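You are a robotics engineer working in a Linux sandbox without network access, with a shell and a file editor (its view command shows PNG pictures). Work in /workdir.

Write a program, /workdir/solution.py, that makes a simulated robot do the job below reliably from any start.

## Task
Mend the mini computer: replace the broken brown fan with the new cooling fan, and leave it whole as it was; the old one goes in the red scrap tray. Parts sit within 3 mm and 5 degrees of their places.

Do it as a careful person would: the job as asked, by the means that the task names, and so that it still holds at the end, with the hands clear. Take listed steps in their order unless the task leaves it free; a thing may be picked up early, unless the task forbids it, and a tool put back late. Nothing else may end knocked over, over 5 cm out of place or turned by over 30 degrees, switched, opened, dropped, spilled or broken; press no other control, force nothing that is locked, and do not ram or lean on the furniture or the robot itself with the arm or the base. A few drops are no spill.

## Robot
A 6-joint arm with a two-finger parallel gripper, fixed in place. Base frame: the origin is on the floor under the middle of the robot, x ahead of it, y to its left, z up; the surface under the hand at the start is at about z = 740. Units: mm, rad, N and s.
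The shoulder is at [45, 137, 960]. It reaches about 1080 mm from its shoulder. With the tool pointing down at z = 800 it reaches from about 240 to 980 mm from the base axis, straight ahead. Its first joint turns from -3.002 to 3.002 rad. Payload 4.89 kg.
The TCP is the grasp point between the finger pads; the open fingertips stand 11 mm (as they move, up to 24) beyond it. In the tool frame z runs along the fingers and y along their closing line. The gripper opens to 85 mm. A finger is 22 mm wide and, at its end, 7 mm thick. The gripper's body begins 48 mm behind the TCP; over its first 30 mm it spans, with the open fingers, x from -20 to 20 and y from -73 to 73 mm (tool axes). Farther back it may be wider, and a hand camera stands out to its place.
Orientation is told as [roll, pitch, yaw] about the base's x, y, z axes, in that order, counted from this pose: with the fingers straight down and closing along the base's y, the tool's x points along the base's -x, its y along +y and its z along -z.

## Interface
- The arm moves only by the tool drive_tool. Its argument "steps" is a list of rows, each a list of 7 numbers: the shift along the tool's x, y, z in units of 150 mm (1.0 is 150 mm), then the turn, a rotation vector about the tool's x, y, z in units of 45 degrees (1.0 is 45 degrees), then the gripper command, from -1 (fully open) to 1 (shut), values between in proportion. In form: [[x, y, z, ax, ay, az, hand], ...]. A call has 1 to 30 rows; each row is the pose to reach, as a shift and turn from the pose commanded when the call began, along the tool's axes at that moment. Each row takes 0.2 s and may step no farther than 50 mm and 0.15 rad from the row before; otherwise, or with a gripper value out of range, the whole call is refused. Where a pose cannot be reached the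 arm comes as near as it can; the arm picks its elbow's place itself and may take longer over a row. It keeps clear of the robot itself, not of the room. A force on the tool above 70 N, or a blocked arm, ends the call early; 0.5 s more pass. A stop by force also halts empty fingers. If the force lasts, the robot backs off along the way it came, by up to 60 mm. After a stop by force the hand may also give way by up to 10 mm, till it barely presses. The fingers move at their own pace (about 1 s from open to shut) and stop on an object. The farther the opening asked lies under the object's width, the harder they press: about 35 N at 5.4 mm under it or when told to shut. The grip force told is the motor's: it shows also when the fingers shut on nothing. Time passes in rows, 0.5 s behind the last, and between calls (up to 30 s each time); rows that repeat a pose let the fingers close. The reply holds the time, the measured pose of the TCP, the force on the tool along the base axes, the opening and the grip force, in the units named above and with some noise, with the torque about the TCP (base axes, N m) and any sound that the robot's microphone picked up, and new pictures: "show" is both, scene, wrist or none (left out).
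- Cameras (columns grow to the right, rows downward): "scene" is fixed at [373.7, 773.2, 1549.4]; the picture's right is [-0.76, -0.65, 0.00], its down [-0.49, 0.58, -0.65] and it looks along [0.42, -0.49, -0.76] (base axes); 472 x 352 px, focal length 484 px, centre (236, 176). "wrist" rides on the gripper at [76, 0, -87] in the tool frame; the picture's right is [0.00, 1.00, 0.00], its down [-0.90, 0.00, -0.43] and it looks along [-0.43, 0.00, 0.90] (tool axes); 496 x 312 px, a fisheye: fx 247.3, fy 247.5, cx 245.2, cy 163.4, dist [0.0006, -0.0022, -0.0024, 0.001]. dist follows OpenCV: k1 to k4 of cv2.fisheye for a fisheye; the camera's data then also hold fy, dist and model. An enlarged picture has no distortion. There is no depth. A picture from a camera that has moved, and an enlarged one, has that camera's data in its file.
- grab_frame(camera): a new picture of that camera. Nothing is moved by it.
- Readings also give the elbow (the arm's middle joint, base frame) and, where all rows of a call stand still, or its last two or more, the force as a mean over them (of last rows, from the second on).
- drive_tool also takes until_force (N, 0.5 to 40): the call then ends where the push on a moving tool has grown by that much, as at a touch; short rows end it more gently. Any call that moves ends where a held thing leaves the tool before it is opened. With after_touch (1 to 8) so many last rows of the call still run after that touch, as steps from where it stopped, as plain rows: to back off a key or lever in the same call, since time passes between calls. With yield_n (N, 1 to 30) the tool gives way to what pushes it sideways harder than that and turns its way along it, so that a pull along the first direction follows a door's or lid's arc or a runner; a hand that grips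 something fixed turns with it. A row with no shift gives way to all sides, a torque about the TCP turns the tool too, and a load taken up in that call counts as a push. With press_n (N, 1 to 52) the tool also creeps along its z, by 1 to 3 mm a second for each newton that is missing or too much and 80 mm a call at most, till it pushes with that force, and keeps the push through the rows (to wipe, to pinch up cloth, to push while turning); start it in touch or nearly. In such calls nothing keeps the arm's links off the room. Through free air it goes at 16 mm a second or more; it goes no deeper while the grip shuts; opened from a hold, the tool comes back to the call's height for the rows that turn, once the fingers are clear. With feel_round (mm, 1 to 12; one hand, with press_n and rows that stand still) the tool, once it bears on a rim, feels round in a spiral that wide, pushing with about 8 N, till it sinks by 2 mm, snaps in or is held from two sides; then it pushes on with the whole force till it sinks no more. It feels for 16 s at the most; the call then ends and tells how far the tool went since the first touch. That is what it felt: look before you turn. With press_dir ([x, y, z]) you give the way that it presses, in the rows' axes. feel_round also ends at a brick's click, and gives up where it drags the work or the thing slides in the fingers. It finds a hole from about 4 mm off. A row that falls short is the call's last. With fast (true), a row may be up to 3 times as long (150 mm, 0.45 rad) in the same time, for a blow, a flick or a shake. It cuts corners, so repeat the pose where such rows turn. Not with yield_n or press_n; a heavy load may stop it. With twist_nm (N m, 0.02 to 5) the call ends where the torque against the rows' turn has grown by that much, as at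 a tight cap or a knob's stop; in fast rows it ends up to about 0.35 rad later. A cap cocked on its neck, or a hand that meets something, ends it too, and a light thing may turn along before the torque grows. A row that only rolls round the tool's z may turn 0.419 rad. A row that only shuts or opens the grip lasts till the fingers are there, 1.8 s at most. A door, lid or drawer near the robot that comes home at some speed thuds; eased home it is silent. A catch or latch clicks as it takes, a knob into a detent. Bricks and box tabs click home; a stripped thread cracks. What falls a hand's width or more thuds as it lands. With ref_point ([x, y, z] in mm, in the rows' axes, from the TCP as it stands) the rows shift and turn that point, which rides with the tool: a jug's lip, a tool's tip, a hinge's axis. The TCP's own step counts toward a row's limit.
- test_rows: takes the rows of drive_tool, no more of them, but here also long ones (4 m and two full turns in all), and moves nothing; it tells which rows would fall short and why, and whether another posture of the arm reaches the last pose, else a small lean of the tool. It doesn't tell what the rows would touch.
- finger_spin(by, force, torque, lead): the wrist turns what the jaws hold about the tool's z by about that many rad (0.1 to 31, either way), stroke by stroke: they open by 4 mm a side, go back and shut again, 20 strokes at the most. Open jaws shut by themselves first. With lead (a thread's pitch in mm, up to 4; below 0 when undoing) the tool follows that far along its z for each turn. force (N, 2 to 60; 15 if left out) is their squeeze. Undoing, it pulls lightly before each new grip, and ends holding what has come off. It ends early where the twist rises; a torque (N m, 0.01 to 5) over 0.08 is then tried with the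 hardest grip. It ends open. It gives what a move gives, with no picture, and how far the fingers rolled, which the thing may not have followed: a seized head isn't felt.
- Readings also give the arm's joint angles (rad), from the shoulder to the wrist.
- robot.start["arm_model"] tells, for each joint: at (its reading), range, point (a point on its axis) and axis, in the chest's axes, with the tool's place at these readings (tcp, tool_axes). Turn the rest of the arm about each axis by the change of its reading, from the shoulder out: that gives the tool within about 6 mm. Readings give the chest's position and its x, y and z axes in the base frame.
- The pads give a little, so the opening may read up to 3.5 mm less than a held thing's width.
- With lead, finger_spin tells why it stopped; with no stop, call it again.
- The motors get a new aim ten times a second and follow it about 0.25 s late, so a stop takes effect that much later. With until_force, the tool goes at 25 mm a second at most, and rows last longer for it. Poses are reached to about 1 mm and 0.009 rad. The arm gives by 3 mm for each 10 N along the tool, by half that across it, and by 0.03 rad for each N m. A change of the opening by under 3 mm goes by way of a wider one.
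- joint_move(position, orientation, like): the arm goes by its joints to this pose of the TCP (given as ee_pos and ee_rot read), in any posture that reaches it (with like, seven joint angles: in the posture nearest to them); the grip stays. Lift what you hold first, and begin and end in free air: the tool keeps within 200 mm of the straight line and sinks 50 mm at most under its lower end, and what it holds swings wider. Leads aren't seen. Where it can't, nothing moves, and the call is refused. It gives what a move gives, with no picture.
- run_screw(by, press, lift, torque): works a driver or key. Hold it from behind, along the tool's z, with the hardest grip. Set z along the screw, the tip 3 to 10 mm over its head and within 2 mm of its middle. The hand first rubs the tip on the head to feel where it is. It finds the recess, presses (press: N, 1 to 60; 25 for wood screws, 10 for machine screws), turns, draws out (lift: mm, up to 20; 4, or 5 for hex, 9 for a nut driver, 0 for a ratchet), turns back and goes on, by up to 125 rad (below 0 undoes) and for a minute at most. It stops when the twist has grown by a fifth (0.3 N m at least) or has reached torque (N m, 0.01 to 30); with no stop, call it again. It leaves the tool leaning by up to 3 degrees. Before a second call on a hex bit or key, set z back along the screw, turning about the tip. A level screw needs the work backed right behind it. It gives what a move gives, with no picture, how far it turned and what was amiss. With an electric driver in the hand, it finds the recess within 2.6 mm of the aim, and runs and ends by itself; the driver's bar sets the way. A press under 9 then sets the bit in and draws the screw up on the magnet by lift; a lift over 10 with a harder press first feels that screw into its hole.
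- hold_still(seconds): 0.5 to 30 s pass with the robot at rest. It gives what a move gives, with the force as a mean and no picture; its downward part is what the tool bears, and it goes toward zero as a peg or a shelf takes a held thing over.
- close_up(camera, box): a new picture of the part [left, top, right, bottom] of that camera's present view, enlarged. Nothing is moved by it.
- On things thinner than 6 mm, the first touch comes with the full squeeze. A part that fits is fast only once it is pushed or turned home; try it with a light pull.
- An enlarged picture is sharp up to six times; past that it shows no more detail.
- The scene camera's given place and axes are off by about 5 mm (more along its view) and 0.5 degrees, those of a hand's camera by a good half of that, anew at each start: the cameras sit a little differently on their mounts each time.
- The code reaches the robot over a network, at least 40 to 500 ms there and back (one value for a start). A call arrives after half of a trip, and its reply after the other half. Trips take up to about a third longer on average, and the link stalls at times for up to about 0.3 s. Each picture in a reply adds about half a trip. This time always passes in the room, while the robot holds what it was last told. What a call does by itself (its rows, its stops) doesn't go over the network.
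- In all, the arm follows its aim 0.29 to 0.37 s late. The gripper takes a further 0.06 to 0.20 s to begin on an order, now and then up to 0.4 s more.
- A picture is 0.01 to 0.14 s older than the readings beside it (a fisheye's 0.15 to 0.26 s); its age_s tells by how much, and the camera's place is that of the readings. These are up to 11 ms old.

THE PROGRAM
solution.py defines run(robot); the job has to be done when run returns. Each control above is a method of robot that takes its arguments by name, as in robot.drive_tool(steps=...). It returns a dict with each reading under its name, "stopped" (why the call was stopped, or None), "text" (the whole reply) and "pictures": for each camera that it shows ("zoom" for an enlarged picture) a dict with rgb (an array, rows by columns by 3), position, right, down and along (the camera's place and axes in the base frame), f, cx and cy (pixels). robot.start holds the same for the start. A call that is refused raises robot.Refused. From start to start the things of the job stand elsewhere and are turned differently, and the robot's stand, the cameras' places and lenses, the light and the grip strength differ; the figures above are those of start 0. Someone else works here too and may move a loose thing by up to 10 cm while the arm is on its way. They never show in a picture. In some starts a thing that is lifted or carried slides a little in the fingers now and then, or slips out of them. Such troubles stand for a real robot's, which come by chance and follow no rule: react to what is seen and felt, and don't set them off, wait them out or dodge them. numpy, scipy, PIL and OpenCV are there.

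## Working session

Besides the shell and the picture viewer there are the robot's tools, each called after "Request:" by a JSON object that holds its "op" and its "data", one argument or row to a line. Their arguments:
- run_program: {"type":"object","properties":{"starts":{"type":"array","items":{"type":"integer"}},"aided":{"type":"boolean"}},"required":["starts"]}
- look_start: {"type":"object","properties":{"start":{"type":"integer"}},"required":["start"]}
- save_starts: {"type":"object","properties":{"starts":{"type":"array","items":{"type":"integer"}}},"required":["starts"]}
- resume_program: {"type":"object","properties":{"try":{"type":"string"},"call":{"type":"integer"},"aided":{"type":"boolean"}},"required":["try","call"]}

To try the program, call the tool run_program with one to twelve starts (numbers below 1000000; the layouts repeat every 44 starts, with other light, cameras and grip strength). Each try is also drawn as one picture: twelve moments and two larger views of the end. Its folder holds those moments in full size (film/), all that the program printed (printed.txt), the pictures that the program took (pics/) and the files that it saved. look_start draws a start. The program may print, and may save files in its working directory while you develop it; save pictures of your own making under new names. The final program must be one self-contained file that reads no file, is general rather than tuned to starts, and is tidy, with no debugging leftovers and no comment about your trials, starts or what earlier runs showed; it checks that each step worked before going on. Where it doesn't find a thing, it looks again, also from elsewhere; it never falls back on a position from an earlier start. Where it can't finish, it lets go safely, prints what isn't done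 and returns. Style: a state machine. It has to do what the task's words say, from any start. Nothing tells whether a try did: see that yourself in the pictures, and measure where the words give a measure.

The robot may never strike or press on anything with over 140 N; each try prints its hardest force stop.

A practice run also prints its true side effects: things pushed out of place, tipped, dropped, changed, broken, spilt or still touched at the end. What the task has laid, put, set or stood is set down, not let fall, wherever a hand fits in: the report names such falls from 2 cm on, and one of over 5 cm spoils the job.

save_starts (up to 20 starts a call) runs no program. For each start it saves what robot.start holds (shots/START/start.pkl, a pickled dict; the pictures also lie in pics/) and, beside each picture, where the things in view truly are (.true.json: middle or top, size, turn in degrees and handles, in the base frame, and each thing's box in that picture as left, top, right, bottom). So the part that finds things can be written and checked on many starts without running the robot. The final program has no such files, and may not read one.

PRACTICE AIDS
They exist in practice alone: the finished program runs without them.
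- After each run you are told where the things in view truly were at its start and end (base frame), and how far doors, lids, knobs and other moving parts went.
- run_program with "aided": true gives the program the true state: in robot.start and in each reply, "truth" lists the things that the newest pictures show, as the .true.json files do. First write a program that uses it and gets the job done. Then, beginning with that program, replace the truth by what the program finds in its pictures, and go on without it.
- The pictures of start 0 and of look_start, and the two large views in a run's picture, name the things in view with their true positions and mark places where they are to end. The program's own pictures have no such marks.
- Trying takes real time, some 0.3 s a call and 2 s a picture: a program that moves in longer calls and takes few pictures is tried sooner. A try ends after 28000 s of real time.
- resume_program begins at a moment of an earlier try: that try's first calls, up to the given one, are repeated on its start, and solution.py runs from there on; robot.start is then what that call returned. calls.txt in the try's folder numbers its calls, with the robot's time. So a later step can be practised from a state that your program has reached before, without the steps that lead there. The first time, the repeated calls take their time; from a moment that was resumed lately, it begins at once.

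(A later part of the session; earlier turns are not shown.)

```bash
cd /workdir && cat src/f_task.py
```

```text
# ---------------------------------------------------------------------------------------- handling

FINGER_ROOM = 16.0          # how much wider than a part the fingers open
HOVER_Z = 852.0             # the empty hand clears the closed computer at this height
CLEARANCE = 16.0            # how far a carried part passes over the highest thing on the table
SNAP_FORCE = 20.0           # the push, in N, that takes the clip and the lid home


def awkwardness(hand):
    """A cost for a twisted wrist, a leaning hand and a pose at the end of the arm's reach."""
    twist = abs(polar(hand)[3])
    return twist + 3 * tilt_of(hand) + 100 * (twist > 2.8 or tilt_of(hand) > 0.9 or headroom(hand) < 10)


class Handler:
    """Picks parts up and puts them down, looking before and checking after."""

    def __init__(self, robot):
        self.arm = Arm(robot)
        self.bench = Bench(robot, self.arm)
        self.seats = {part: [seat] for part, seat in SEATS.items()}
        self.seats[NEW_FAN] = [SEATS[NEW_FAN] @ alike for alike in NEW_FAN.alike]
        self.width = 0.0
        self.failed_grips = []

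    def travel_height(self, hand):
        """The height at which the hand, turned as in this pose, clears everything with what it holds."""
        bench = self.bench
        points, least = hand_points(50), HOVER_Z
        if bench.held is not None:
            points, least = np.r_[points, apply(bench.in_hand, bench.held.corners)], TABLE_Z
        return max(least, bench.skyline() + CLEARANCE - (points @ hand[2, :3]).min())

    def travel(self, hand):
        """Rise clear of everything and go to the point from which the hand comes down to this pose."""
        arm, step = self.arm, 40 if self.bench.held is None else 25
        back = (self.travel_height(hand) - hand[2, 3]) / max(hand[2, 2], 0.6)
        above = at_height(hand @ level(0, 0, back), self.travel_height(hand))
        for goal in at_height(arm.aim, max(arm.aim[2, 3], self.travel_height(arm.aim))), above:
            if not np.allclose(goal[:3], arm.aim[:3], atol=[0.01, 0.01, 0.01, 1.5]):
                arm.move(goal, step)
        self.check_hold()

    def lost_hold(self):
        """True if the fingers have just lost their part, which is then expected below them."""
        bench, part = self.bench, self.bench.held
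        if part is None or abs(self.arm.opening - self.width) < 4:
            return False
        pose, bench.held = self.arm.pose @ bench.in_hand, None
        over_case = gap_to(CASE, bench.poses[CASE], pose[:3, 3][None])[0] == 0
        height = (bench.poses[CASE] @ SEATS[part])[2, 3] if over_case else TABLE_Z + part.rest_height()
        bench.poses[part] = level(*pose[:2, 3], height, yaw_of(pose))
        return True

    def check_hold(self):
        if self.lost_hold():
            raise Trouble("the part slipped out of the fingers")

    def best_grip(self, part):
        """The grip with room for the fingers that suits the arm, here and at the part's seat."""
        bench = self.bench

        def cost(grip):
            hand = bench.poses[part] @ grip.hand
            later = min(awkwardness(bench.poses[CASE] @ seat @ grip.hand) for seat in self.seats[part])
            failures = sum(np.allclose(between(failed, hand), AS_IT_IS, atol=[0.1, 0.1, 0.1, 4]) for failed in self.failed_grips)
            crowding = bench.crowding(hand, grip.width + FINGER_ROOM, part)
            return grip.cost + awkwardness(hand) + min(later, 20) / 2 + 4 * failures + crowding

        return min((grip for grip in part.grips if tilt_of(bench.poses[part] @ grip.hand) < 1.3), key=cost)

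    def viewpoint(self, shape):
        pose = self.bench.poses[shape]
        if shape.grips:
            return pose @ self.best_grip(shape).hand
        return min((pose @ level(0, 0, 20, yaw) for yaw in (np.pi / 2, -np.pi / 2)), key=awkwardness)

    def locate(self, shape):
        """Measure a thing from straight above it, searching for it first if it is not where it was."""
        for _ in range(4):
            if shape in self.bench.poses:
                viewpoint = self.viewpoint(shape)
                self.travel(viewpoint)
                if self.bench.measure(shape):
                    if distance(self.viewpoint(shape), viewpoint) < 15:
                        return
                    continue
            self.bench.find(shape)
        raise Trouble(f"the {shape.name} cannot be made out")

    def pick(self, part):
        """Take a part that has just been located, and lift it clear."""
        arm, bench = self.arm, self.bench
        grip = self.best_grip(part)
        self.width, hand = grip.width, bench.poses[part] @ grip.hand
        self.failed_grips.append(hand)
        arm.open_to(grip.width + FINGER_ROOM)
        self.travel(hand)
        if arm.feel(hand, 5, step=3) and distance(arm.pose, hand) > 3:
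            raise Trouble(f"the fingers met something on their way to the {part.name}")
        if not bench.measure(part, spread=3.0) or distance(bench.poses[part] @ grip.hand, hand) > 4:
            raise Trouble(f"the {part.name} is no longer between the fingers")
        arm.open_to(0)
        if abs(arm.opening - grip.width) > 4:
            raise Trouble(f"the fingers missed the {part.name}")
        bench.held, bench.in_hand = part, between(arm.pose, bench.poses[part])
        stuck = arm.feel(arm.aim @ level(0, 0, 14), 30)
        arm.sounds = ""
        self.check_hold()
        if stuck:
            raise Trouble(f"the {part.name} does not come free")
        self.failed_grips.pop()
        self.travel(arm.aim)
        self.check_grip()

    def check_grip(self):
        if not self.bench.measure_grip():
            self.check_hold()
            raise Trouble(f"the {self.bench.held.name} does not sit in the fingers as it should")

    def hangs_askew(self):
        return tilt_of(self.bench.in_hand) > 0.15

    def check_straight(self):
        if self.hangs_askew():
            raise Trouble(f"the {self.bench.held.name} hangs askew and has to be taken anew")

    def hand_for(self, places):
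        """The place that suits the hand best, and the hand's pose with the held part there."""
        bench = self.bench

        def cost(place):
            hand = place @ np.linalg.inv(bench.in_hand)
            return 8 * tilt_of(place) + awkwardness(hand) + bench.crowding(hand, self.width + FINGER_ROOM, bench.held)

        best = min(places, key=cost)
        return best, best @ np.linalg.inv(bench.in_hand)

    def lower(self, place, force, step):
        """Lower the held part to a place until it touches; gives how far above that place it stopped."""
        arm, bench = self.arm, self.bench
        touched = arm.feel(lifted(place, -5 - 0.6 * force) @ np.linalg.inv(bench.in_hand), force, step)
        self.check_hold()
        if not touched or abs((arm.pose @ bench.in_hand)[2, 3] - place[2, 3]) > 2:
            bench.measure_grip()
        return (arm.pose @ bench.in_hand)[2, 3] - place[2, 3] if touched else np.inf

    def let_go(self):
        """Open the fingers and draw them back."""
        arm, bench = self.arm, self.bench
        if bench.held is not None:
            bench.poses[bench.held], bench.held = arm.pose @ bench.in_hand, None
        arm.open_to(self.width + FINGER_ROOM)
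        back = min(25, headroom(arm.aim))
        if arm.aim[2, 3] < HOVER_Z and back > 1:
            arm.feel(arm.aim @ level(0, 0, back), 15, step=4)
        arm.regain_aim()

    def set_down(self, places):
        """Set the held part down in one of these poses; false if something else is in the way."""
        place, hand = self.hand_for(places)
        self.travel(hand)
        self.check_grip()
        if abs(self.lower(place, 4, 3)) > 5:
            self.travel(hand)
            return False
        part = self.bench.held
        self.let_go()
        self.bench.poses[part] = place
        return True

    def park(self):
        """Lay the held part on a free piece of the table, as nearly upright as the hand can."""
        bench, part = self.bench, self.bench.held
        for _ in range(3):
            place = bench.parking_place(part)
            if self.hangs_askew():
                turns = product(np.arange(8) * np.pi / 4, np.linspace(-0.88, 0.88, 23))
                places = [level(0, 0, 0, yaw) @ frame(turn=(0, pitch, 0)) @ bench.in_hand for yaw, pitch in turns]
                for pose in places:
                    pose[:3, 3] = *place[:2, 3], TABLE_Z + part.rest_height(pose)
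            else:
                places = [place @ alike for alike in part.alike]
            if self.set_down(places):
                return
            bench.bare &= gap_to(part, place, bench.cells) > 0
        raise Trouble(f"the {part.name} cannot be set down")

    def insert(self, snap_force=0):
        """Put the held part on its seat in the case, measuring anew after each miss."""
        arm, bench, part = self.arm, self.bench, self.bench.held
        for nudge in (0, 0), (0, 0), (0.8, 0.8), (-0.8, -0.8):
            self.check_straight()
            place, hand = self.hand_for([bench.poses[CASE] @ seat for seat in self.seats[part]])
            self.travel(hand)
            if part is not LID and not bench.measure(CASE, spread=3.0):
                self.locate(CASE)
                continue
            self.check_grip()
            self.check_straight()
            place, hand = self.hand_for([bench.poses[CASE] @ seat @ level(*nudge, 0) for seat in self.seats[part]])
            arm.feel(at_height(hand, min(arm.aim[2, 3], hand[2, 3] + 14)), 5)
            self.check_hold()
            if abs(self.lower(place, 8, 1.2)) < 2.5:
                if snap_force:
                    self.lower(place, snap_force, 1.2)
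                self.let_go()
                bench.poses[part] = place
                return
            arm.feel(lifted(arm.aim, 8), 30)
            arm.regain_aim()
        raise Trouble(f"the {part.name} does not go onto its seat")

    def press_home(self, part):
        """Push on a part's handle with the shut fingers."""
        arm = self.arm
        top = self.viewpoint(part)
        top = lifted(top, self.bench.poses[part][2, 3] + part.half[2] + finger_length(0) - top[2, 3])
        self.travel(top)
        arm.open_to(0)
        arm.feel(lifted(top, -18), SNAP_FORCE, step=1.5)
        arm.feel(at_height(top, top[2, 3] + 8), 15)
        arm.regain_aim()


# ----------------------------------------------------------------------------------- state machine

class Repair(Handler):
    """Each state looks whether its step is done.  If so it names the next state; if not it works at it."""

    MOST_VISITS = 12

    def run(self):
        steps = {
            self.survey: "find the computer, the new fan and the tray",
            self.calibrate_camera: "calibrate the hand camera",
            self.open_lid: "take the lid off",
            self.look_inside: "look into the case",
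            self.remove_clip: "take the fan clip off",
            self.scrap_old_fan: "put the old fan in the tray",
            self.fit_new_fan: "fit the new fan",
            self.fit_clip: "put the clip back",
            self.close_lid: "put the lid back",
            self.inspect: "check the result",
        }
        state, visits = self.survey, Counter()
        while state is not None and visits[state] < self.MOST_VISITS:
            visits[state] += 1
            try:
                state = state()
            except (Trouble, self.arm.robot.Refused) as trouble:
                print(f"Trouble with the step to {steps[state]}: {trouble}")
                self.recover()
        self.withdraw()
        if state is None:
            print("Done: the new fan is in, the computer is closed and the old fan is in the tray.")
        else:
            print("Not done:", "; ".join(list(steps.values())[list(steps).index(state):]))

    def survey(self):
        arm, bench = self.arm, self.bench
        scene = bench.wide_view("scene")
        for shape in LID, TRAY, NEW_FAN:
            bench.scan(shape, "scene", scene)
        if LID not in bench.poses:
            bench.find(LID)
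        azimuth = polar(bench.poses[LID])[1]
        for radius, side in (680, 0), (520, 0.2), (520, -0.2):
            arm.move(from_polar(radius, azimuth + side, LOOKOUT_Z))
            view = bench.wide_view("wrist")
            for shape in LID, TRAY, NEW_FAN:
                if shape not in bench.poses or (side == 0 and not bench.measure(shape, spread=10.0)):
                    bench.scan(shape, "wrist", view)
            bench.poses[CASE] = lifted(bench.poses[LID], -SEATS[LID][2, 3])
        for shape in TRAY, NEW_FAN:
            if shape not in bench.poses:
                bench.find(shape)
        return self.calibrate_camera

    def calibrate_camera(self):
        bench = self.bench
        lid, views, poses = bench.poses[LID], [], []
        radius, azimuth = polar(lid)[:2]
        for back, height, turn in (50, 900, np.pi / 2), (70, 890, 0), (0, 860, 0):
            hands = [level(*from_polar(radius - back, azimuth, 800)[:3, 3], yaw_of(lid) + turn + k) for k in (0, np.pi)]
            self.arm.move(at_height(min(hands, key=awkwardness), height))
            views.append(bench.close_view(LID, lid, 15))
            pose, quality = fit(LID, views[-1:], lid, (6, 6, 3, 0.005, 0.005, 0.06))
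            if quality < GOOD_FIT:
                bench.find(LID)
                return self.calibrate_camera
            poses.append(pose)
        mount, lid, misfit = calibrate(views, poses)
        if misfit > 0.8:
            raise Trouble("the views of the lid disagree")
        bench.mounts["wrist"] = mount
        bench.poses.update({LID: lid, CASE: lifted(lid, -SEATS[LID][2, 3])})
        return self.open_lid

    def lies_aside(self, part):
        pose, case = self.bench.poses[part], self.bench.poses[CASE]
        on_table = abs(pose[2, 3] - TABLE_Z - part.rest_height()) < 3 and tilt_of(pose) < 0.06
        return on_table and gap_to(CASE, case, pose[None, :3, 3])[0] > 5

    def is_seated(self, part):
        offsets = [between(self.bench.poses[CASE] @ SEATS[part] @ alike, self.bench.poses[part]) for alike in part.alike]
        return any(np.linalg.norm(o[:3, 3]) < 2.2 and np.linalg.norm(turn_of(o)) < 0.05 for o in offsets)

    def in_tray(self, part):
        pose = self.bench.poses[part]
        corners = apply(between(self.bench.poses[TRAY], pose), box_points([-part.half, part.half], 999))
        return (abs(corners[:, :2]) < TRAY.half[:2] - 2).all() and corners[:, 2].min() < -5

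    def open_lid(self):
        bench = self.bench
        self.locate(LID)
        if self.lies_aside(LID):
            return self.look_inside
        self.pick(LID)
        self.park()
        return self.open_lid

    def look_inside(self):
        """The closed case looks the same both ways round; its insides tell which way it stands."""
        bench = self.bench
        closed = bench.poses[CASE]
        self.travel(self.viewpoint(CASE))
        if not any(bench.measure(CASE, closed @ alike) for alike in LID.alike):
            self.locate(CASE)
        case = bench.poses[CASE]
        self.seats[LID] = [SEATS[LID] @ LID.alike[int(between(closed, case)[0, 0] < 0)]]
        bench.poses.update({part: case @ SEATS[part] for part in (CLIP, OLD_FAN)})
        return self.remove_clip

    def remove_clip(self):
        self.locate(CLIP)
        if self.lies_aside(CLIP):
            return self.scrap_old_fan
        self.pick(CLIP)
        self.park()
        return self.remove_clip

    def bin_old_fan(self):
        """Work at the old fan; true once it is seen in the tray."""
        self.locate(TRAY)
        self.locate(OLD_FAN)
        if self.in_tray(OLD_FAN):
            return True
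        self.pick(OLD_FAN)
        for _ in range(3):
            self.check_straight()
            middle = lifted(self.bench.poses[TRAY], OLD_FAN.half[2] - 8.5)
            if self.set_down([middle @ alike for alike in OLD_FAN.alike]):
                return False
            self.locate(TRAY)
        raise Trouble("the old fan cannot be set down in the tray")

    def scrap_old_fan(self):
        return self.fit_new_fan if self.bin_old_fan() else self.scrap_old_fan

    def fit_new_fan(self):
        self.locate(NEW_FAN)
        if self.is_seated(NEW_FAN):
            return self.fit_clip
        self.pick(NEW_FAN)
        self.insert()
        return self.fit_new_fan

    def snap_on(self, part):
        """Work at a part that snaps on; true once it is seen on its seat and was heard to snap."""
        arm = self.arm
        self.locate(part)
        if self.is_seated(part):
            if arm.sounds.rfind("snap") <= arm.sounds.rfind("pop"):
                self.press_home(part)
            if arm.sounds.rfind("snap") > arm.sounds.rfind("pop"):
                return True
        self.pick(part)
        self.insert(SNAP_FORCE)
        return False

    def fit_clip(self):
        return self.close_lid if self.snap_on(CLIP) else self.fit_clip

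    def close_lid(self):
        if self.lies_aside(LID):
            self.locate(CASE)
        return self.inspect if self.snap_on(LID) else self.close_lid

    def inspect(self):
        return None if self.bin_old_fan() else self.inspect

    def recover(self):
        """Free the hand, so that the step can begin afresh."""
        for _ in range(3):
            try:
                if self.lost_hold() or self.bench.held is None:
                    self.let_go()
                else:
                    self.park()
                return
            except (Trouble, self.arm.robot.Refused) as trouble:
                print(f"Trouble in freeing the hand: {trouble}")
        if self.bench.held is not None:
            self.arm.feel(lifted(self.arm.aim, TABLE_Z - self.arm.aim[2, 3]), 4)
        self.let_go()

    def withdraw(self):
        try:
            self.travel(self.arm.aim)
            self.arm.move(from_polar(550, polar(self.arm.aim)[1], LOOKOUT_Z))
            self.arm.open_to(85)
        except (Trouble, self.arm.robot.Refused) as trouble:
            print(f"Trouble in withdrawing the hand: {trouble}")


def run(robot):
    Repair(robot).run()
```

```bash
cd /workdir && cat dev/hook.py dev/drop.py dev/par.py dev/tl.py dev/fv.py dev/sum.py dev/drops.py dev/ctx.sh; ls runs; ls runs/015_start24 runs/015_start24/pics | head -80
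```

```text
# ---- development hook (not part of the final program)
import pickle as _pk, time as _tm, traceback as _tb
_LOG=[]; _FITS=[]; _S={}
def _f(T): return '%7.1f %6.1f %6.1f yaw %6.1f tilt %4.1f'%(*T[:3,3],np.degrees(yaw_of(T)),np.degrees(tilt_of(T)))
def _l(*a): _LOG.append('%6.1f c%-3d '%(_S['r'].arm.reading['time'] if 'r' in _S else 0,_S.get('n',0))+' '.join(str(x) for x in a))
_fit=fit
def fit(shape,views,guess,spread,*a,**k):
    p,q=_fit(shape,views,guess,spread,*a,**k)
    _l('   fit#%d'%len(_FITS),shape.name,_f(p),'q %.2f'%q,'6d' if spread[3] or spread[4] else '')
    _FITS.append((shape.name,[(dict(v.picture,rgb=cv2.imencode('.png',v.picture['rgb'])[1]),between(v.told,v.camera),v.table_colour,v.blockers) for v in views],guess,p,q)); return p,q
_tum=tumbled
def tumbled(shape,v,around,reach):
    p=_tum(shape,v,around,reach); q=score(shape,[v],p,.3)
    _l('   fit#%d'%len(_FITS),shape.name,_f(p),'q %.2f'%q,'TUMBLED')
    _FITS.append((shape.name,[(dict(v.picture,rgb=cv2.imencode('.png',v.picture['rgb'])[1]),between(v.told,v.camera),v.table_colour,v.blockers)],level(*around),p,q)); return p
def _wrap(cls,name,after=None):
    f=getattr(cls,name)
    def g(self,*a,**k):
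        if not after: _l(name,*[x.name for x in a if isinstance(x,Shape)],*[x for x in a if isinstance(x,str)])
        r=f(self,*a,**k)
        if after: after(self,r,a)
        return r
    setattr(cls,name,g)
for _n in ('survey','calibrate_camera','open_lid','look_inside','remove_clip','scrap_old_fan','fit_new_fan','fit_clip','close_lid','inspect','recover'): _wrap(Repair,_n)
for _n in ('locate','pick','park','insert','press_home','let_go'): _wrap(Handler,_n)
for _n in ('find','scan'): _wrap(Bench,_n)
def _d(s,r,a): _l('      drive',_f(s.pose),'err',np.round(s.pose[:3,3]-s.aim[:3,3],1),'F',s.reading['wrist_force'],'o',s.opening,s.reading.get('heard') or '',(r or '')[:70])
_wrap(Arm,'drive',_d)
_wrap(Handler,'lower',lambda s,r,a:_l('  lower ->',round(r,1)))
_wrap(Bench,'measure_grip',lambda s,r,a:_l('  in hand',r,np.round(s.in_hand[:3,3],1),np.round(np.degrees(turn_of(s.in_hand)),1)))
_cal=calibrate
def calibrate(v,p):
    r=_cal(v,p); _l('  mount',np.round(r[0][:3,3],1),np.round(np.degrees(turn_of(r[0])),2),'misfit %.2f'%r[2]); return r
_print=print
def print(*a): _l('PRINT',*a); _print(*[str(x)[:130] for x in a])
class _R:
    def __init__(s,r): s._r=r
    def __getattr__(s,n):
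        v=getattr(s._r,n)
        if n in ('start','Refused'): return v
        def g(**k):
            r=v(**k); _S['n']=_S.get('n',0)+1
            for t in r.get('truth') or []:
                if 'centre' in t and 'leaf' not in t['name']:
                    c=(t['centre'],t['yaw'],t['tilt'])
                    if _S.get(t['name'])!=c: _S[t['name']]=c; _l('        TRUTH',t['name'],*c)
            return r
        return g
def run(robot):
    t=_tm.process_time()
    try:
        _S['r']=Repair(_R(robot)); _S['r'].run()
    except Exception: _l(_tb.format_exc()); raise
    finally:
        _l('cpu',round(_tm.process_time()-t)); open('log.txt','w').write('\n'.join(_LOG)+'\n'); _pk.dump(_FITS,open('fits.pkl','wb'))

# ---- practice only: lets go of the carried part at chosen places
_D=dict(n=0,part=None,t=None); _DR=None
_drv=Arm.drive
def _drop_drive(s,poses,**o):
    global _DR
    b=_S['r'].bench
    if _DR is None: _DR=np.random.default_rng(int(abs(s.reading['ee_pos'][0]*1000+s.reading['wrist_force'][0]*100))+SALT)
    if b.held is not _D['part']:
        _D['part']=b.held
        _D['t']=_DR.uniform(*RANGE) if b.held is not None and _D['n']<MAXDROP and _DR.random()<PDROP.get(b.held.name,0) else None
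    if b.held is not None and _D['t'] is not None and len(poses)>1 and s.grip>0:
        P=[between(b.poses[CASE],p@b.in_hand)[:3,3] for p in [s.aim]+list(poses)]
        u=np.array([max(abs(p[0])/80,abs(p[1])/70) for p in P]); t=_D['t']
        k=None
        if t<0:
            ks=[i for i in range(1,len(P)) if u[i]<0.1 and P[i][2]-b.held.rest_height()>30+16+t*60 and P[i-1][2]-b.held.rest_height()<=30+16+t*60 or u[i]<0.1 and P[i][2]-b.held.rest_height()<=30+16+t*60<P[i-1][2]-b.held.rest_height()]
            k=ks[0]-1 if ks else None
        else:
            ks=np.nonzero((u[1:]-t)*(u[:-1]-t)<0)[0]; k=ks[0] if len(ks) else None
        if k is not None:
            _D['t']=None; _D['n']+=1
            ps=list(poses[:k+4]); ps+=[ps[-1]]*(k+4-len(ps)); ps=ps[:30]
            steps=[between(s.aim,p) for p in ps]; g=1-2*(_S['r'].width+14)/85
            rows=[[*(HAND_TO_TOOL*x[:3,3]/150),*(HAND_TO_TOOL*turn_of(x)*4/np.pi),1.0 if i<k else g] for i,x in enumerate(steps)]
            _l('INDUCED',b.held.name,round(t,2),np.round(P[k+1]))
            s.note(s.robot.drive_tool(steps=np.array(rows).tolist())); s.aim=ps[-1]
            s.note(s.robot.drive_tool(steps=[[0,0,0,0,0,0,1.0]],show='scene'))
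            return 'the held thing left the tool'
    return _drv(s,poses,**o)
Arm.drive=_drop_drive
SALT=1; MAXDROP=3; RANGE=(-0.3,1.4); PDROP={'lid':.35,'clip':.45,'old fan':.5,'new fan':.6}
import sys,pickle,time; sys.path.insert(0,'dev')
exec(''.join(open(f'src/{n}.py').read() for n in ('a_head','b_shapes','c_vision')))
from v0 import load
FL=np.diag([-1.,1,-1])
NAME={'lid':'vented lid','clip':'blue fan clip','old fan':'broken brown fan','new fan':'cooling fan','tray':'red scrap tray','case':'mini computer case'}
def hand(e):
    T=np.eye(4); T[:3,:3]=e['ee'][1]@FL; T[:3,3]=e['ee'][0]; return T
def truth(e,sh):
    t=e['truth'][NAME[sh.name]]; return level(*t['centre'],np.radians(t['yaw'])+(np.pi/2 if sh is CLIP else 0))
def tabcol(e):
    v=View(e['P']); p=grid(range(400,850,10),range(-200,600,10),[740]); at=v.index(v.project(p)); return np.median(v.rgb[at][v.clear[at]],0)
def mk(e,mount,tb,extra=()):
    return View(e['P'],mount,tb,[(hand(e),b) for b in gripper_solids(e['o'])]+list(extra))
def draw(v,sh,pose,txt=''):
    im=v.picture['rgb'][:,:,::-1].copy(); im[~v.clear]=im[~v.clear]//2+[60,0,60]
    px,al,s=v.outline(sh,pose)
    d=np.rint(np.arctan2(al[:,1],al[:,0])*8/np.pi).astype(int)%8; D=v.edge_distance[(d,*v.index(px))]
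    for p,dd in zip(px[s],D[s]): cv2.circle(im,tuple(np.rint(p*8).clip(-1e5,1e5).astype(int).tolist()),10,(0,255,0) if dd<1.6 else (0,0,255),-1,cv2.LINE_AA,3)
    cv2.putText(im,txt,(3,14),0,0.5,(0,255,255),1); return im
def sheet(ims,cols,sc=1,out='dev/s.png'):
    ims=[cv2.resize(i,None,fx=sc,fy=sc,interpolation=cv2.INTER_AREA) for i in ims]
    h=max(i.shape[0] for i in ims); w=max(i.shape[1] for i in ims)
    S=np.zeros(((len(ims)+cols-1)//cols*h,cols*w,3),np.uint8)
    for k,im in enumerate(ims): S[k//cols*h:k//cols*h+im.shape[0],k%cols*w:k%cols*w+im.shape[1]]=im
    cv2.imwrite(out,S)
def cal(L):
    tb=tabcol(L['survey']); vs=[mk(L[t],np.eye(4),tb) for t in ('lidA','lidB','vented lid')]
    g=truth(L['lidA'],LID)@level(4,-3,0,.05)
    F=[fit(LID,[v],g,(6,6,3,.005,.005,.06)) for v in vs]
    m,lid,r=calibrate(vs,[f[0] for f in F])
    return tb,m,lid,r,[round(float(f[1]),2) for f in F]
def fmt(T): return '%6.2f %6.2f %6.2f | %5.2f %5.2f %5.2f'%(*T[:3,3],*np.degrees(turn_of(T)))
def rect(v,T,z,x0,x1,y0,y1,res,step=10):
    xs=np.arange(x0,x1,res); ys=np.arange(y1,y0,-res); X,Y=np.meshgrid(xs,ys)
    uv=v.project(apply(T,np.stack([X,Y,np.full_like(X,z)],-1).reshape(-1,3))).reshape(*X.shape,2).astype(np.float32)
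    im=cv2.remap(v.picture['rgb'],uv,None,cv2.INTER_CUBIC)[:,:,::-1]; im=(255*(im/255.)**.7).astype(np.uint8)
    for x in range(int(np.ceil(x0/step))*step,int(x1),step):
        u=int((x-x0)/res); im[:8,u]=(0,255,255); im[-8:,u]=(0,255,255); cv2.putText(im,str(x),(u-10,20),0,.35,(0,255,255))
    for y in range(int(np.ceil(y0/step))*step,int(y1),step):
        u=min(int((y1-y)/res),len(im)-1); im[u,:8]=(0,255,255); im[u,-8:]=(0,255,255); cv2.putText(im,str(y),(10,u+4),0,.35,(0,255,255))
    return im
# usage: fv.py rundir fit# [fit# ...]   -> dev/s.png
import sys,pickle; sys.path.insert(0,'dev')
from tl import *
SH={s.name:s for s in (CASE,LID,CLIP,TRAY,OLD_FAN,NEW_FAN)}
def loadfits(d): return pickle.load(open(d+'/fits.pkl','rb'))
def getfit(F,k):
    n,vs,g,p,q=F[k]; P,m,tb,bl=vs[0]; P=dict(P,rgb=cv2.imdecode(P['rgb'],1)); return SH[n],View(P,m,tb,bl),g,p,q
if __name__=='__main__':
    F=loadfits(sys.argv[1]); ims=[]
    for k in map(int,sys.argv[2:]):
        sh,v,g,p,q=getfit(F,k)
        ims.append(draw(v,sh,p,'#%d q %.2f e %.2f c %.2f'%(k,q,v.edge_share(sh,p,.3),v.colour_share(sh,p))))
    sheet(ims,min(len(ims),3 if len(ims)!=4 else 2))
# short summary of the logs of a batch
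import sys,re,glob
for d in sorted(sum([glob.glob('runs/'+a+'*') for a in sys.argv[1:]],[]),key=lambda s:(s[5:8],int(s.split('start')[1]))):
    try: L=open(d+'/log.txt').read().split('\n')
    except Exception: print(d,'no log'); continue
    low=[l.split('->')[1].strip() for l in L if 'lower ->' in l]
    q={}
    for l in L:
        m=re.search(r'fit#\d+ ([a-z ]+?) +[-\d].* q (\S+)',l)
        if m and float(m[2])>0.6: q.setdefault(m[1],[]).append(float(m[2]))
    print(d[5:],'lower',' '.join(low),'| find',sum(' find ' in l for l in L),'press',sum('press_home' in l for l in L),'| minq',' '.join('%s %.2f'%(k[:3],min(v)) for k,v in q.items()),'|',L[-2][-8:])
    for l in L:
        if 'PRINT' in l and 'Done' not in l or 'Error' in l: print('     ',l[:170])
import sys,re,glob
N={'lid':'vented lid','clip':'blue fan clip','old fan':'broken brown fan','new fan':'cooling fan'}
for d in sorted(sum([glob.glob('runs/'+a+'*') for a in sys.argv[1:]],[])):
    L=open(d+'/log.txt').read().split('\n')
    for i,l in enumerate(L):
        m=re.search(r'INDUCED ([a-z ]+) (\S+) (.*)',l)
        if m:
            t=next((x for x in L[i:i+60] if 'TRUTH '+N[m[1]] in x),'')
            j=next((k for k in range(i,len(L)) if re.search(r' c\d+ +pick ',L[k])),len(L))
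            ts=[x.split(N[m[1]])[1] for x in L[i:j] if 'TRUTH '+N[m[1]] in x]
            print(d[5:],'line',i+1,l.split()[1],m[1],m[2],m[3],'->',ts[-1] if ts else '?','| fits until pick',sum('fit#' in x for x in L[i:j]))
# ctx.sh rundir pattern before after
grep -B${3:-8} -A${4:-8} "$2" runs/$1/log.txt | cut -c1-175
004_start0
005_start0
006_start0
007_start0
008_start10
008_start16
008_start2
008_start22
008_start38
008_start46
009_start2
010_start23
010_start9
011_start1
011_start3
011_start4
012_start1
013_start11
013_start12
013_start13
013_start14
013_start15
013_start17
013_start18
013_start3
013_start5
013_start6
013_start7
013_start8
014_start13
015_start19
015_start20
015_start21
015_start24
015_start25
015_start26
015_start27
015_start28
016_start0
runs/015_start24:
calls.txt
film
film.png
fits.pkl
log.txt
pics
printed.txt
solution.py

runs/015_start24/pics:
000_scene.json
000_scene.png
000_wrist.json
000_wrist.png
001_scene.json
001_scene.png
002_zoom.json
002_zoom.png
003_zoom.json
003_zoom.png
004_zoom.json
004_zoom.png
005_zoom.json
005_zoom.png
006_zoom.json
006_zoom.png
009_wrist.json
009_wrist.png
010_zoom.json
010_zoom.png
011_zoom.json
011_zoom.png
012_zoom.json
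012_zoom.png
015_wrist.json
015_wrist.png
017_wrist.json
017_wrist.png
020_zoom.json
020_zoom.png
023_zoom.json
023_zoom.png
025_zoom.json
025_zoom.png
028_zoom.json
028_zoom.png
032_zoom.json
032_zoom.png
037_zoom.json
037_zoom.png
039_zoom.json
039_zoom.png
048_zoom.json
048_zoom.png
051_zoom.json
051_zoom.png
052_zoom.json
052_zoom.png
053_zoom.json
053_zoom.png
057_zoom.json
057_zoom.png
062_zoom.json
062_zoom.png
064_scene.json
064_scene.png
071_zoom.json
071_zoom.png
072_wrist.json
072_wrist.png
073_zoom.json
073_zoom.png
074_zoom.json
074_zoom.png
076_zoom.json
076_zoom.png
078_wrist.json
078_wrist.png
079_zoom.json
```

```bash
cd /workdir && diff dev/src_v1/e_bench.py src/e_bench.py; diff dev/src_v1/f_task.py src/f_task.py | head -150
```

```text
4,5d3
< HOVER_Z = 852.0             # the empty hand clears the closed computer at this height
< CARRY_Z = 816.0             # the underside of a held part clears the open case at this height
6a5
> FALL_REACH = 130.0          # how far from the hand a fallen part is sought
10a10,16
> @cache
> def hand_points(opening):
>     """Points that fill the gripper, the camera and the wrist, in the hand frame."""
>     boxes = [*gripper_solids(opening), CAMERA_BODY, WRIST_BODY]
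>     return np.concatenate([box_points(box, 6 if box[0, 2] < 15 else 15) for box in boxes])
> 
> 
25c31,42
<     return flat if tilt_of(pose) < 0.07 and pose[2, 3] < flat[2, 3] + 3 else pose
---
>     return flat if tilt_of(pose) < 0.08 and pose[2, 3] < flat[2, 3] + 2.5 else pose
> 
> 
> def fit_resting(shape, view, guess, spread):
>     """Like fit, for a thing that is taken to rest as guessed unless the view clearly says otherwise."""
>     sliding = (spread, spread, 0, 0, 0, min(0.15, spread / shape.radius))
>     pose, quality = fit(shape, [view], settled(shape, guess), sliding)
>     if shape.grips and quality > 0.45 and distance(view.camera, pose) < 500:
>         free_pose, free_quality = fit(shape, [view], np.array([pose, pose @ TURNED_OVER]), (3, 3, 5, 0.1, 0.1, 0.04))
>         if free_quality > quality + 0.06:
>             return fit(shape, [view], settled(shape, free_pose), (3, 3, 0, 0, 0, 0.04))
>     return pose, quality
64,65c81,82
<         corners = apply(pose, box_points([-shape.half - margin * (1 - UP), shape.half + margin * (1 - UP)], 40))
<         pixels = lens.project(corners, place @ self.mounts[camera]).clip(0, lens.size)
---
>         corners = apply(pose, shape.corners)[:, None] + grid((-margin, margin), (-margin, margin), [0])
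>         pixels = lens.project(corners.reshape(-1, 3), place @ self.mounts[camera]).clip(0, lens.size)
84c101
<         guess = settled(shape, self.poses[shape] if guess is None else guess)
---
>         guess = self.poses[shape] if guess is None else guess
88,92c105
<         pose, quality = fit(shape, [view], guess, (spread, spread, 0, 0, 0, min(0.15, spread / shape.radius)))
<         if shape.grips and camera == "wrist" and quality > 0.45:
<             free_pose, free_quality = fit(shape, [view], pose, (3, 3, 5, 0.1, 0.1, 0.04))
<             if free_quality > quality + 0.04:
<                 pose, quality = free_pose, free_quality
---
>         pose, quality = fit_resting(shape, view, guess, spread)
113,117c126,135
<         if shape is LID:
<             heights.append(TABLE_Z + CASE.half[2] + SEATS[LID][2, 3])
<         if shape in self.poses and min(abs(self.poses[shape][2, 3] - np.array(heights))) > 8:
<             heights.append(self.poses[shape][2, 3])
<         return any(self.measure(shape, pose, 5.0, camera) for z in heights[::-1] for pose in sightings(shape, view, z))
---
>         if shape is LID and CLIP not in self.poses:
>             heights.insert(0, TABLE_Z + CASE.half[2] + SEATS[LID][2, 3])
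>         return any(self.measure(shape, pose, 5.0, camera) for z in heights for pose in sightings(shape, view, z))
> 
>     def scan_nearby(self, part):
>         """Look for a part that lies any way up near its last place; true if it was found."""
>         if not part.grips or part not in self.poses:
>             return False
>         view = self.close_view(part, self.poses[part], FALL_REACH)
>         return view is not None and self.measure(part, tumbled(part, view, self.poses[part][:3, 3], FALL_REACH), 3.0)
124c142
<         nearby = [(np.clip(radius - 80, 450, 720), azimuth + side) for side in (0, 0.25, -0.25)]
---
>         nearby = [(np.clip(radius - back, 450, 760), azimuth + side) for back, side in ((60, 0), (0, 0.2), (0, -0.2))]
134c152
<             if self.scan(shape, "wrist") or self.scan(shape, "scene"):
---
>             if self.scan(shape, "wrist") or self.scan_nearby(shape) or self.scan(shape, "scene"):
137a156,159
>     def skyline(self):
>         """The height of the highest thing on the table."""
>         return max(apply(pose, shape.corners)[:, 2].max() for shape, pose in self.poses.items() if shape is not self.held)
> 
140,141c162
<         boxes = [*gripper_solids(opening), CAMERA_BODY, WRIST_BODY]
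<         points = apply(hand, np.concatenate([box_points(box, 6 if box[0, 2] < 15 else 15) for box in boxes]))
---
>         points = apply(hand, hand_points(opening))
3a4,5
> HOVER_Z = 852.0             # the empty hand clears the closed computer at this height
> CLEARANCE = 16.0            # how far a carried part passes over the highest thing on the table
21a24
>         self.failed_grips = []
23a27
>         """The height at which the hand, turned as in this pose, clears everything with what it holds."""
25,28c29,32
<         if bench.held is None:
<             return HOVER_Z
<         part = hand @ bench.in_hand
<         return CARRY_Z + bench.held.rest_height(part) + hand[2, 3] - part[2, 3]
---
>         points, least = hand_points(50), HOVER_Z
>         if bench.held is not None:
>             points, least = np.r_[points, apply(bench.in_hand, bench.held.corners)], TABLE_Z
>         return max(least, bench.skyline() + CLEARANCE - (points @ hand[2, :3]).min())
33,35c37,38
<         back = (self.travel_height(hand) - hand[2, 3]) / hand[2, 2]
<         above = hand @ level(0, 0, min(back, 60))
<         above = at_height(above, self.travel_height(above))
---
>         back = (self.travel_height(hand) - hand[2, 3]) / max(hand[2, 2], 0.6)
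>         above = at_height(hand @ level(0, 0, back), self.travel_height(hand))
40a44,54
>     def lost_hold(self):
>         """True if the fingers have just lost their part, which is then expected below them."""
>         bench, part = self.bench, self.bench.held
>         if part is None or abs(self.arm.opening - self.width) < 4:
>             return False
>         pose, bench.held = self.arm.pose @ bench.in_hand, None
>         over_case = gap_to(CASE, bench.poses[CASE], pose[:3, 3][None])[0] == 0
>         height = (bench.poses[CASE] @ SEATS[part])[2, 3] if over_case else TABLE_Z + part.rest_height()
>         bench.poses[part] = level(*pose[:2, 3], height, yaw_of(pose))
>         return True
> 
42,45c56,57
<         part = self.bench.held
<         if part is not None and abs(self.arm.opening - self.width) > 4:
<             self.bench.poses[part], self.bench.held = self.arm.pose @ self.bench.in_hand, None
<             raise Trouble(f"the {part.name} slipped out of the fingers")
---
>         if self.lost_hold():
>             raise Trouble("the part slipped out of the fingers")
54c66,68
<             return grip.cost + awkwardness(hand) + min(later, 20) / 2 + bench.crowding(hand, grip.width + FINGER_ROOM, part)
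---
>             failures = sum(np.allclose(between(failed, hand), AS_IT_IS, atol=[0.1, 0.1, 0.1, 4]) for failed in self.failed_grips)
>             crowding = bench.crowding(hand, grip.width + FINGER_ROOM, part)
>             return grip.cost + awkwardness(hand) + min(later, 20) / 2 + 4 * failures + crowding
56c70
<         return min(part.grips, key=cost)
---
>         return min((grip for grip in part.grips if tilt_of(bench.poses[part] @ grip.hand) < 1.3), key=cost)
81a96
>         self.failed_grips.append(hand)
96a112
>         self.failed_grips.pop()
104a121,127
>     def hangs_askew(self):
>         return tilt_of(self.bench.in_hand) > 0.15
> 
>     def check_straight(self):
>         if self.hangs_askew():
>             raise Trouble(f"the {self.bench.held.name} hangs askew and has to be taken anew")
> 
108,109c131,137
<         options = [(place, place @ np.linalg.inv(bench.in_hand)) for place in places]
<         return min(options, key=lambda o: awkwardness(o[1]) + bench.crowding(o[1], self.width + FINGER_ROOM, bench.held))
---
> 
>         def cost(place):
>             hand = place @ np.linalg.inv(bench.in_hand)
>             return 8 * tilt_of(place) + awkwardness(hand) + bench.crowding(hand, self.width + FINGER_ROOM, bench.held)
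> 
>         best = min(places, key=cost)
>         return best, best @ np.linalg.inv(bench.in_hand)
145,146c173,174
<         """Lay the held part on a free piece of the table."""
<         bench = self.bench
---
>         """Lay the held part on a free piece of the table, as nearly upright as the hand can."""
>         bench, part = self.bench, self.bench.held
148,149c176,184
<             place = bench.parking_place(bench.held)
<             if self.set_down([place @ alike for alike in bench.held.alike] if awkwardness(place) > 2 else [place]):
---
>             place = bench.parking_place(part)
>             if self.hangs_askew():
>                 turns = product(np.arange(8) * np.pi / 4, np.linspace(-0.88, 0.88, 23))
>                 places = [level(0, 0, 0, yaw) @ frame(turn=(0, pitch, 0)) @ bench.in_hand for yaw, pitch in turns]
>                 for pose in places:
>                     pose[:3, 3] = *place[:2, 3], TABLE_Z + part.rest_height(pose)
>             else:
>                 places = [place @ alike for alike in part.alike]
>             if self.set_down(places):
151,152c186,187
<             bench.bare &= gap_to(bench.held, place, bench.cells) > 0
<         raise Trouble(f"the {bench.held.name} cannot be set down")
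---
>             bench.bare &= gap_to(part, place, bench.cells) > 0
>         raise Trouble(f"the {part.name} cannot be set down")
157a193
>             self.check_straight()
161c197,198
<                 raise Trouble("the case is not where it was")
---
>                 self.locate(CASE)
>                 continue
162a200
>             self.check_straight()
164,165d201
<             if tilt_of(hand) > 0.2:
<                 raise Trouble(f"the {part.name} hangs askew in the fingers")
195c231
<     MOST_VISITS = 8
---
>     MOST_VISITS = 12
307,308c343,344
<     def scrap_old_fan(self):
<         bench = self.bench
---
>     def bin_old_fan(self):
>         """Work at the old fan; true once it is seen in the tray."""
312c348
<             return self.fit_new_fan
---
>             return True
315c351,352
<             middle = lifted(bench.poses[TRAY], OLD_FAN.half[2] - 8.5)
---
>             self.check_straight()
>             middle = lifted(self.bench.poses[TRAY], OLD_FAN.half[2] - 8.5)
317c354
<                 return self.scrap_old_fan
---
>                 return False
320a358,360
>     def scrap_old_fan(self):
>         return self.fit_new_fan if self.bin_old_fan() else self.scrap_old_fan
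> 
343,346c383
<         if not self.snap_on(CLIP):
<             return self.fit_clip
<         self.locate(CASE)
<         return self.close_lid
---
>         return self.close_lid if self.snap_on(CLIP) else self.fit_clip
348a386,387
>         if self.lies_aside(LID):
```

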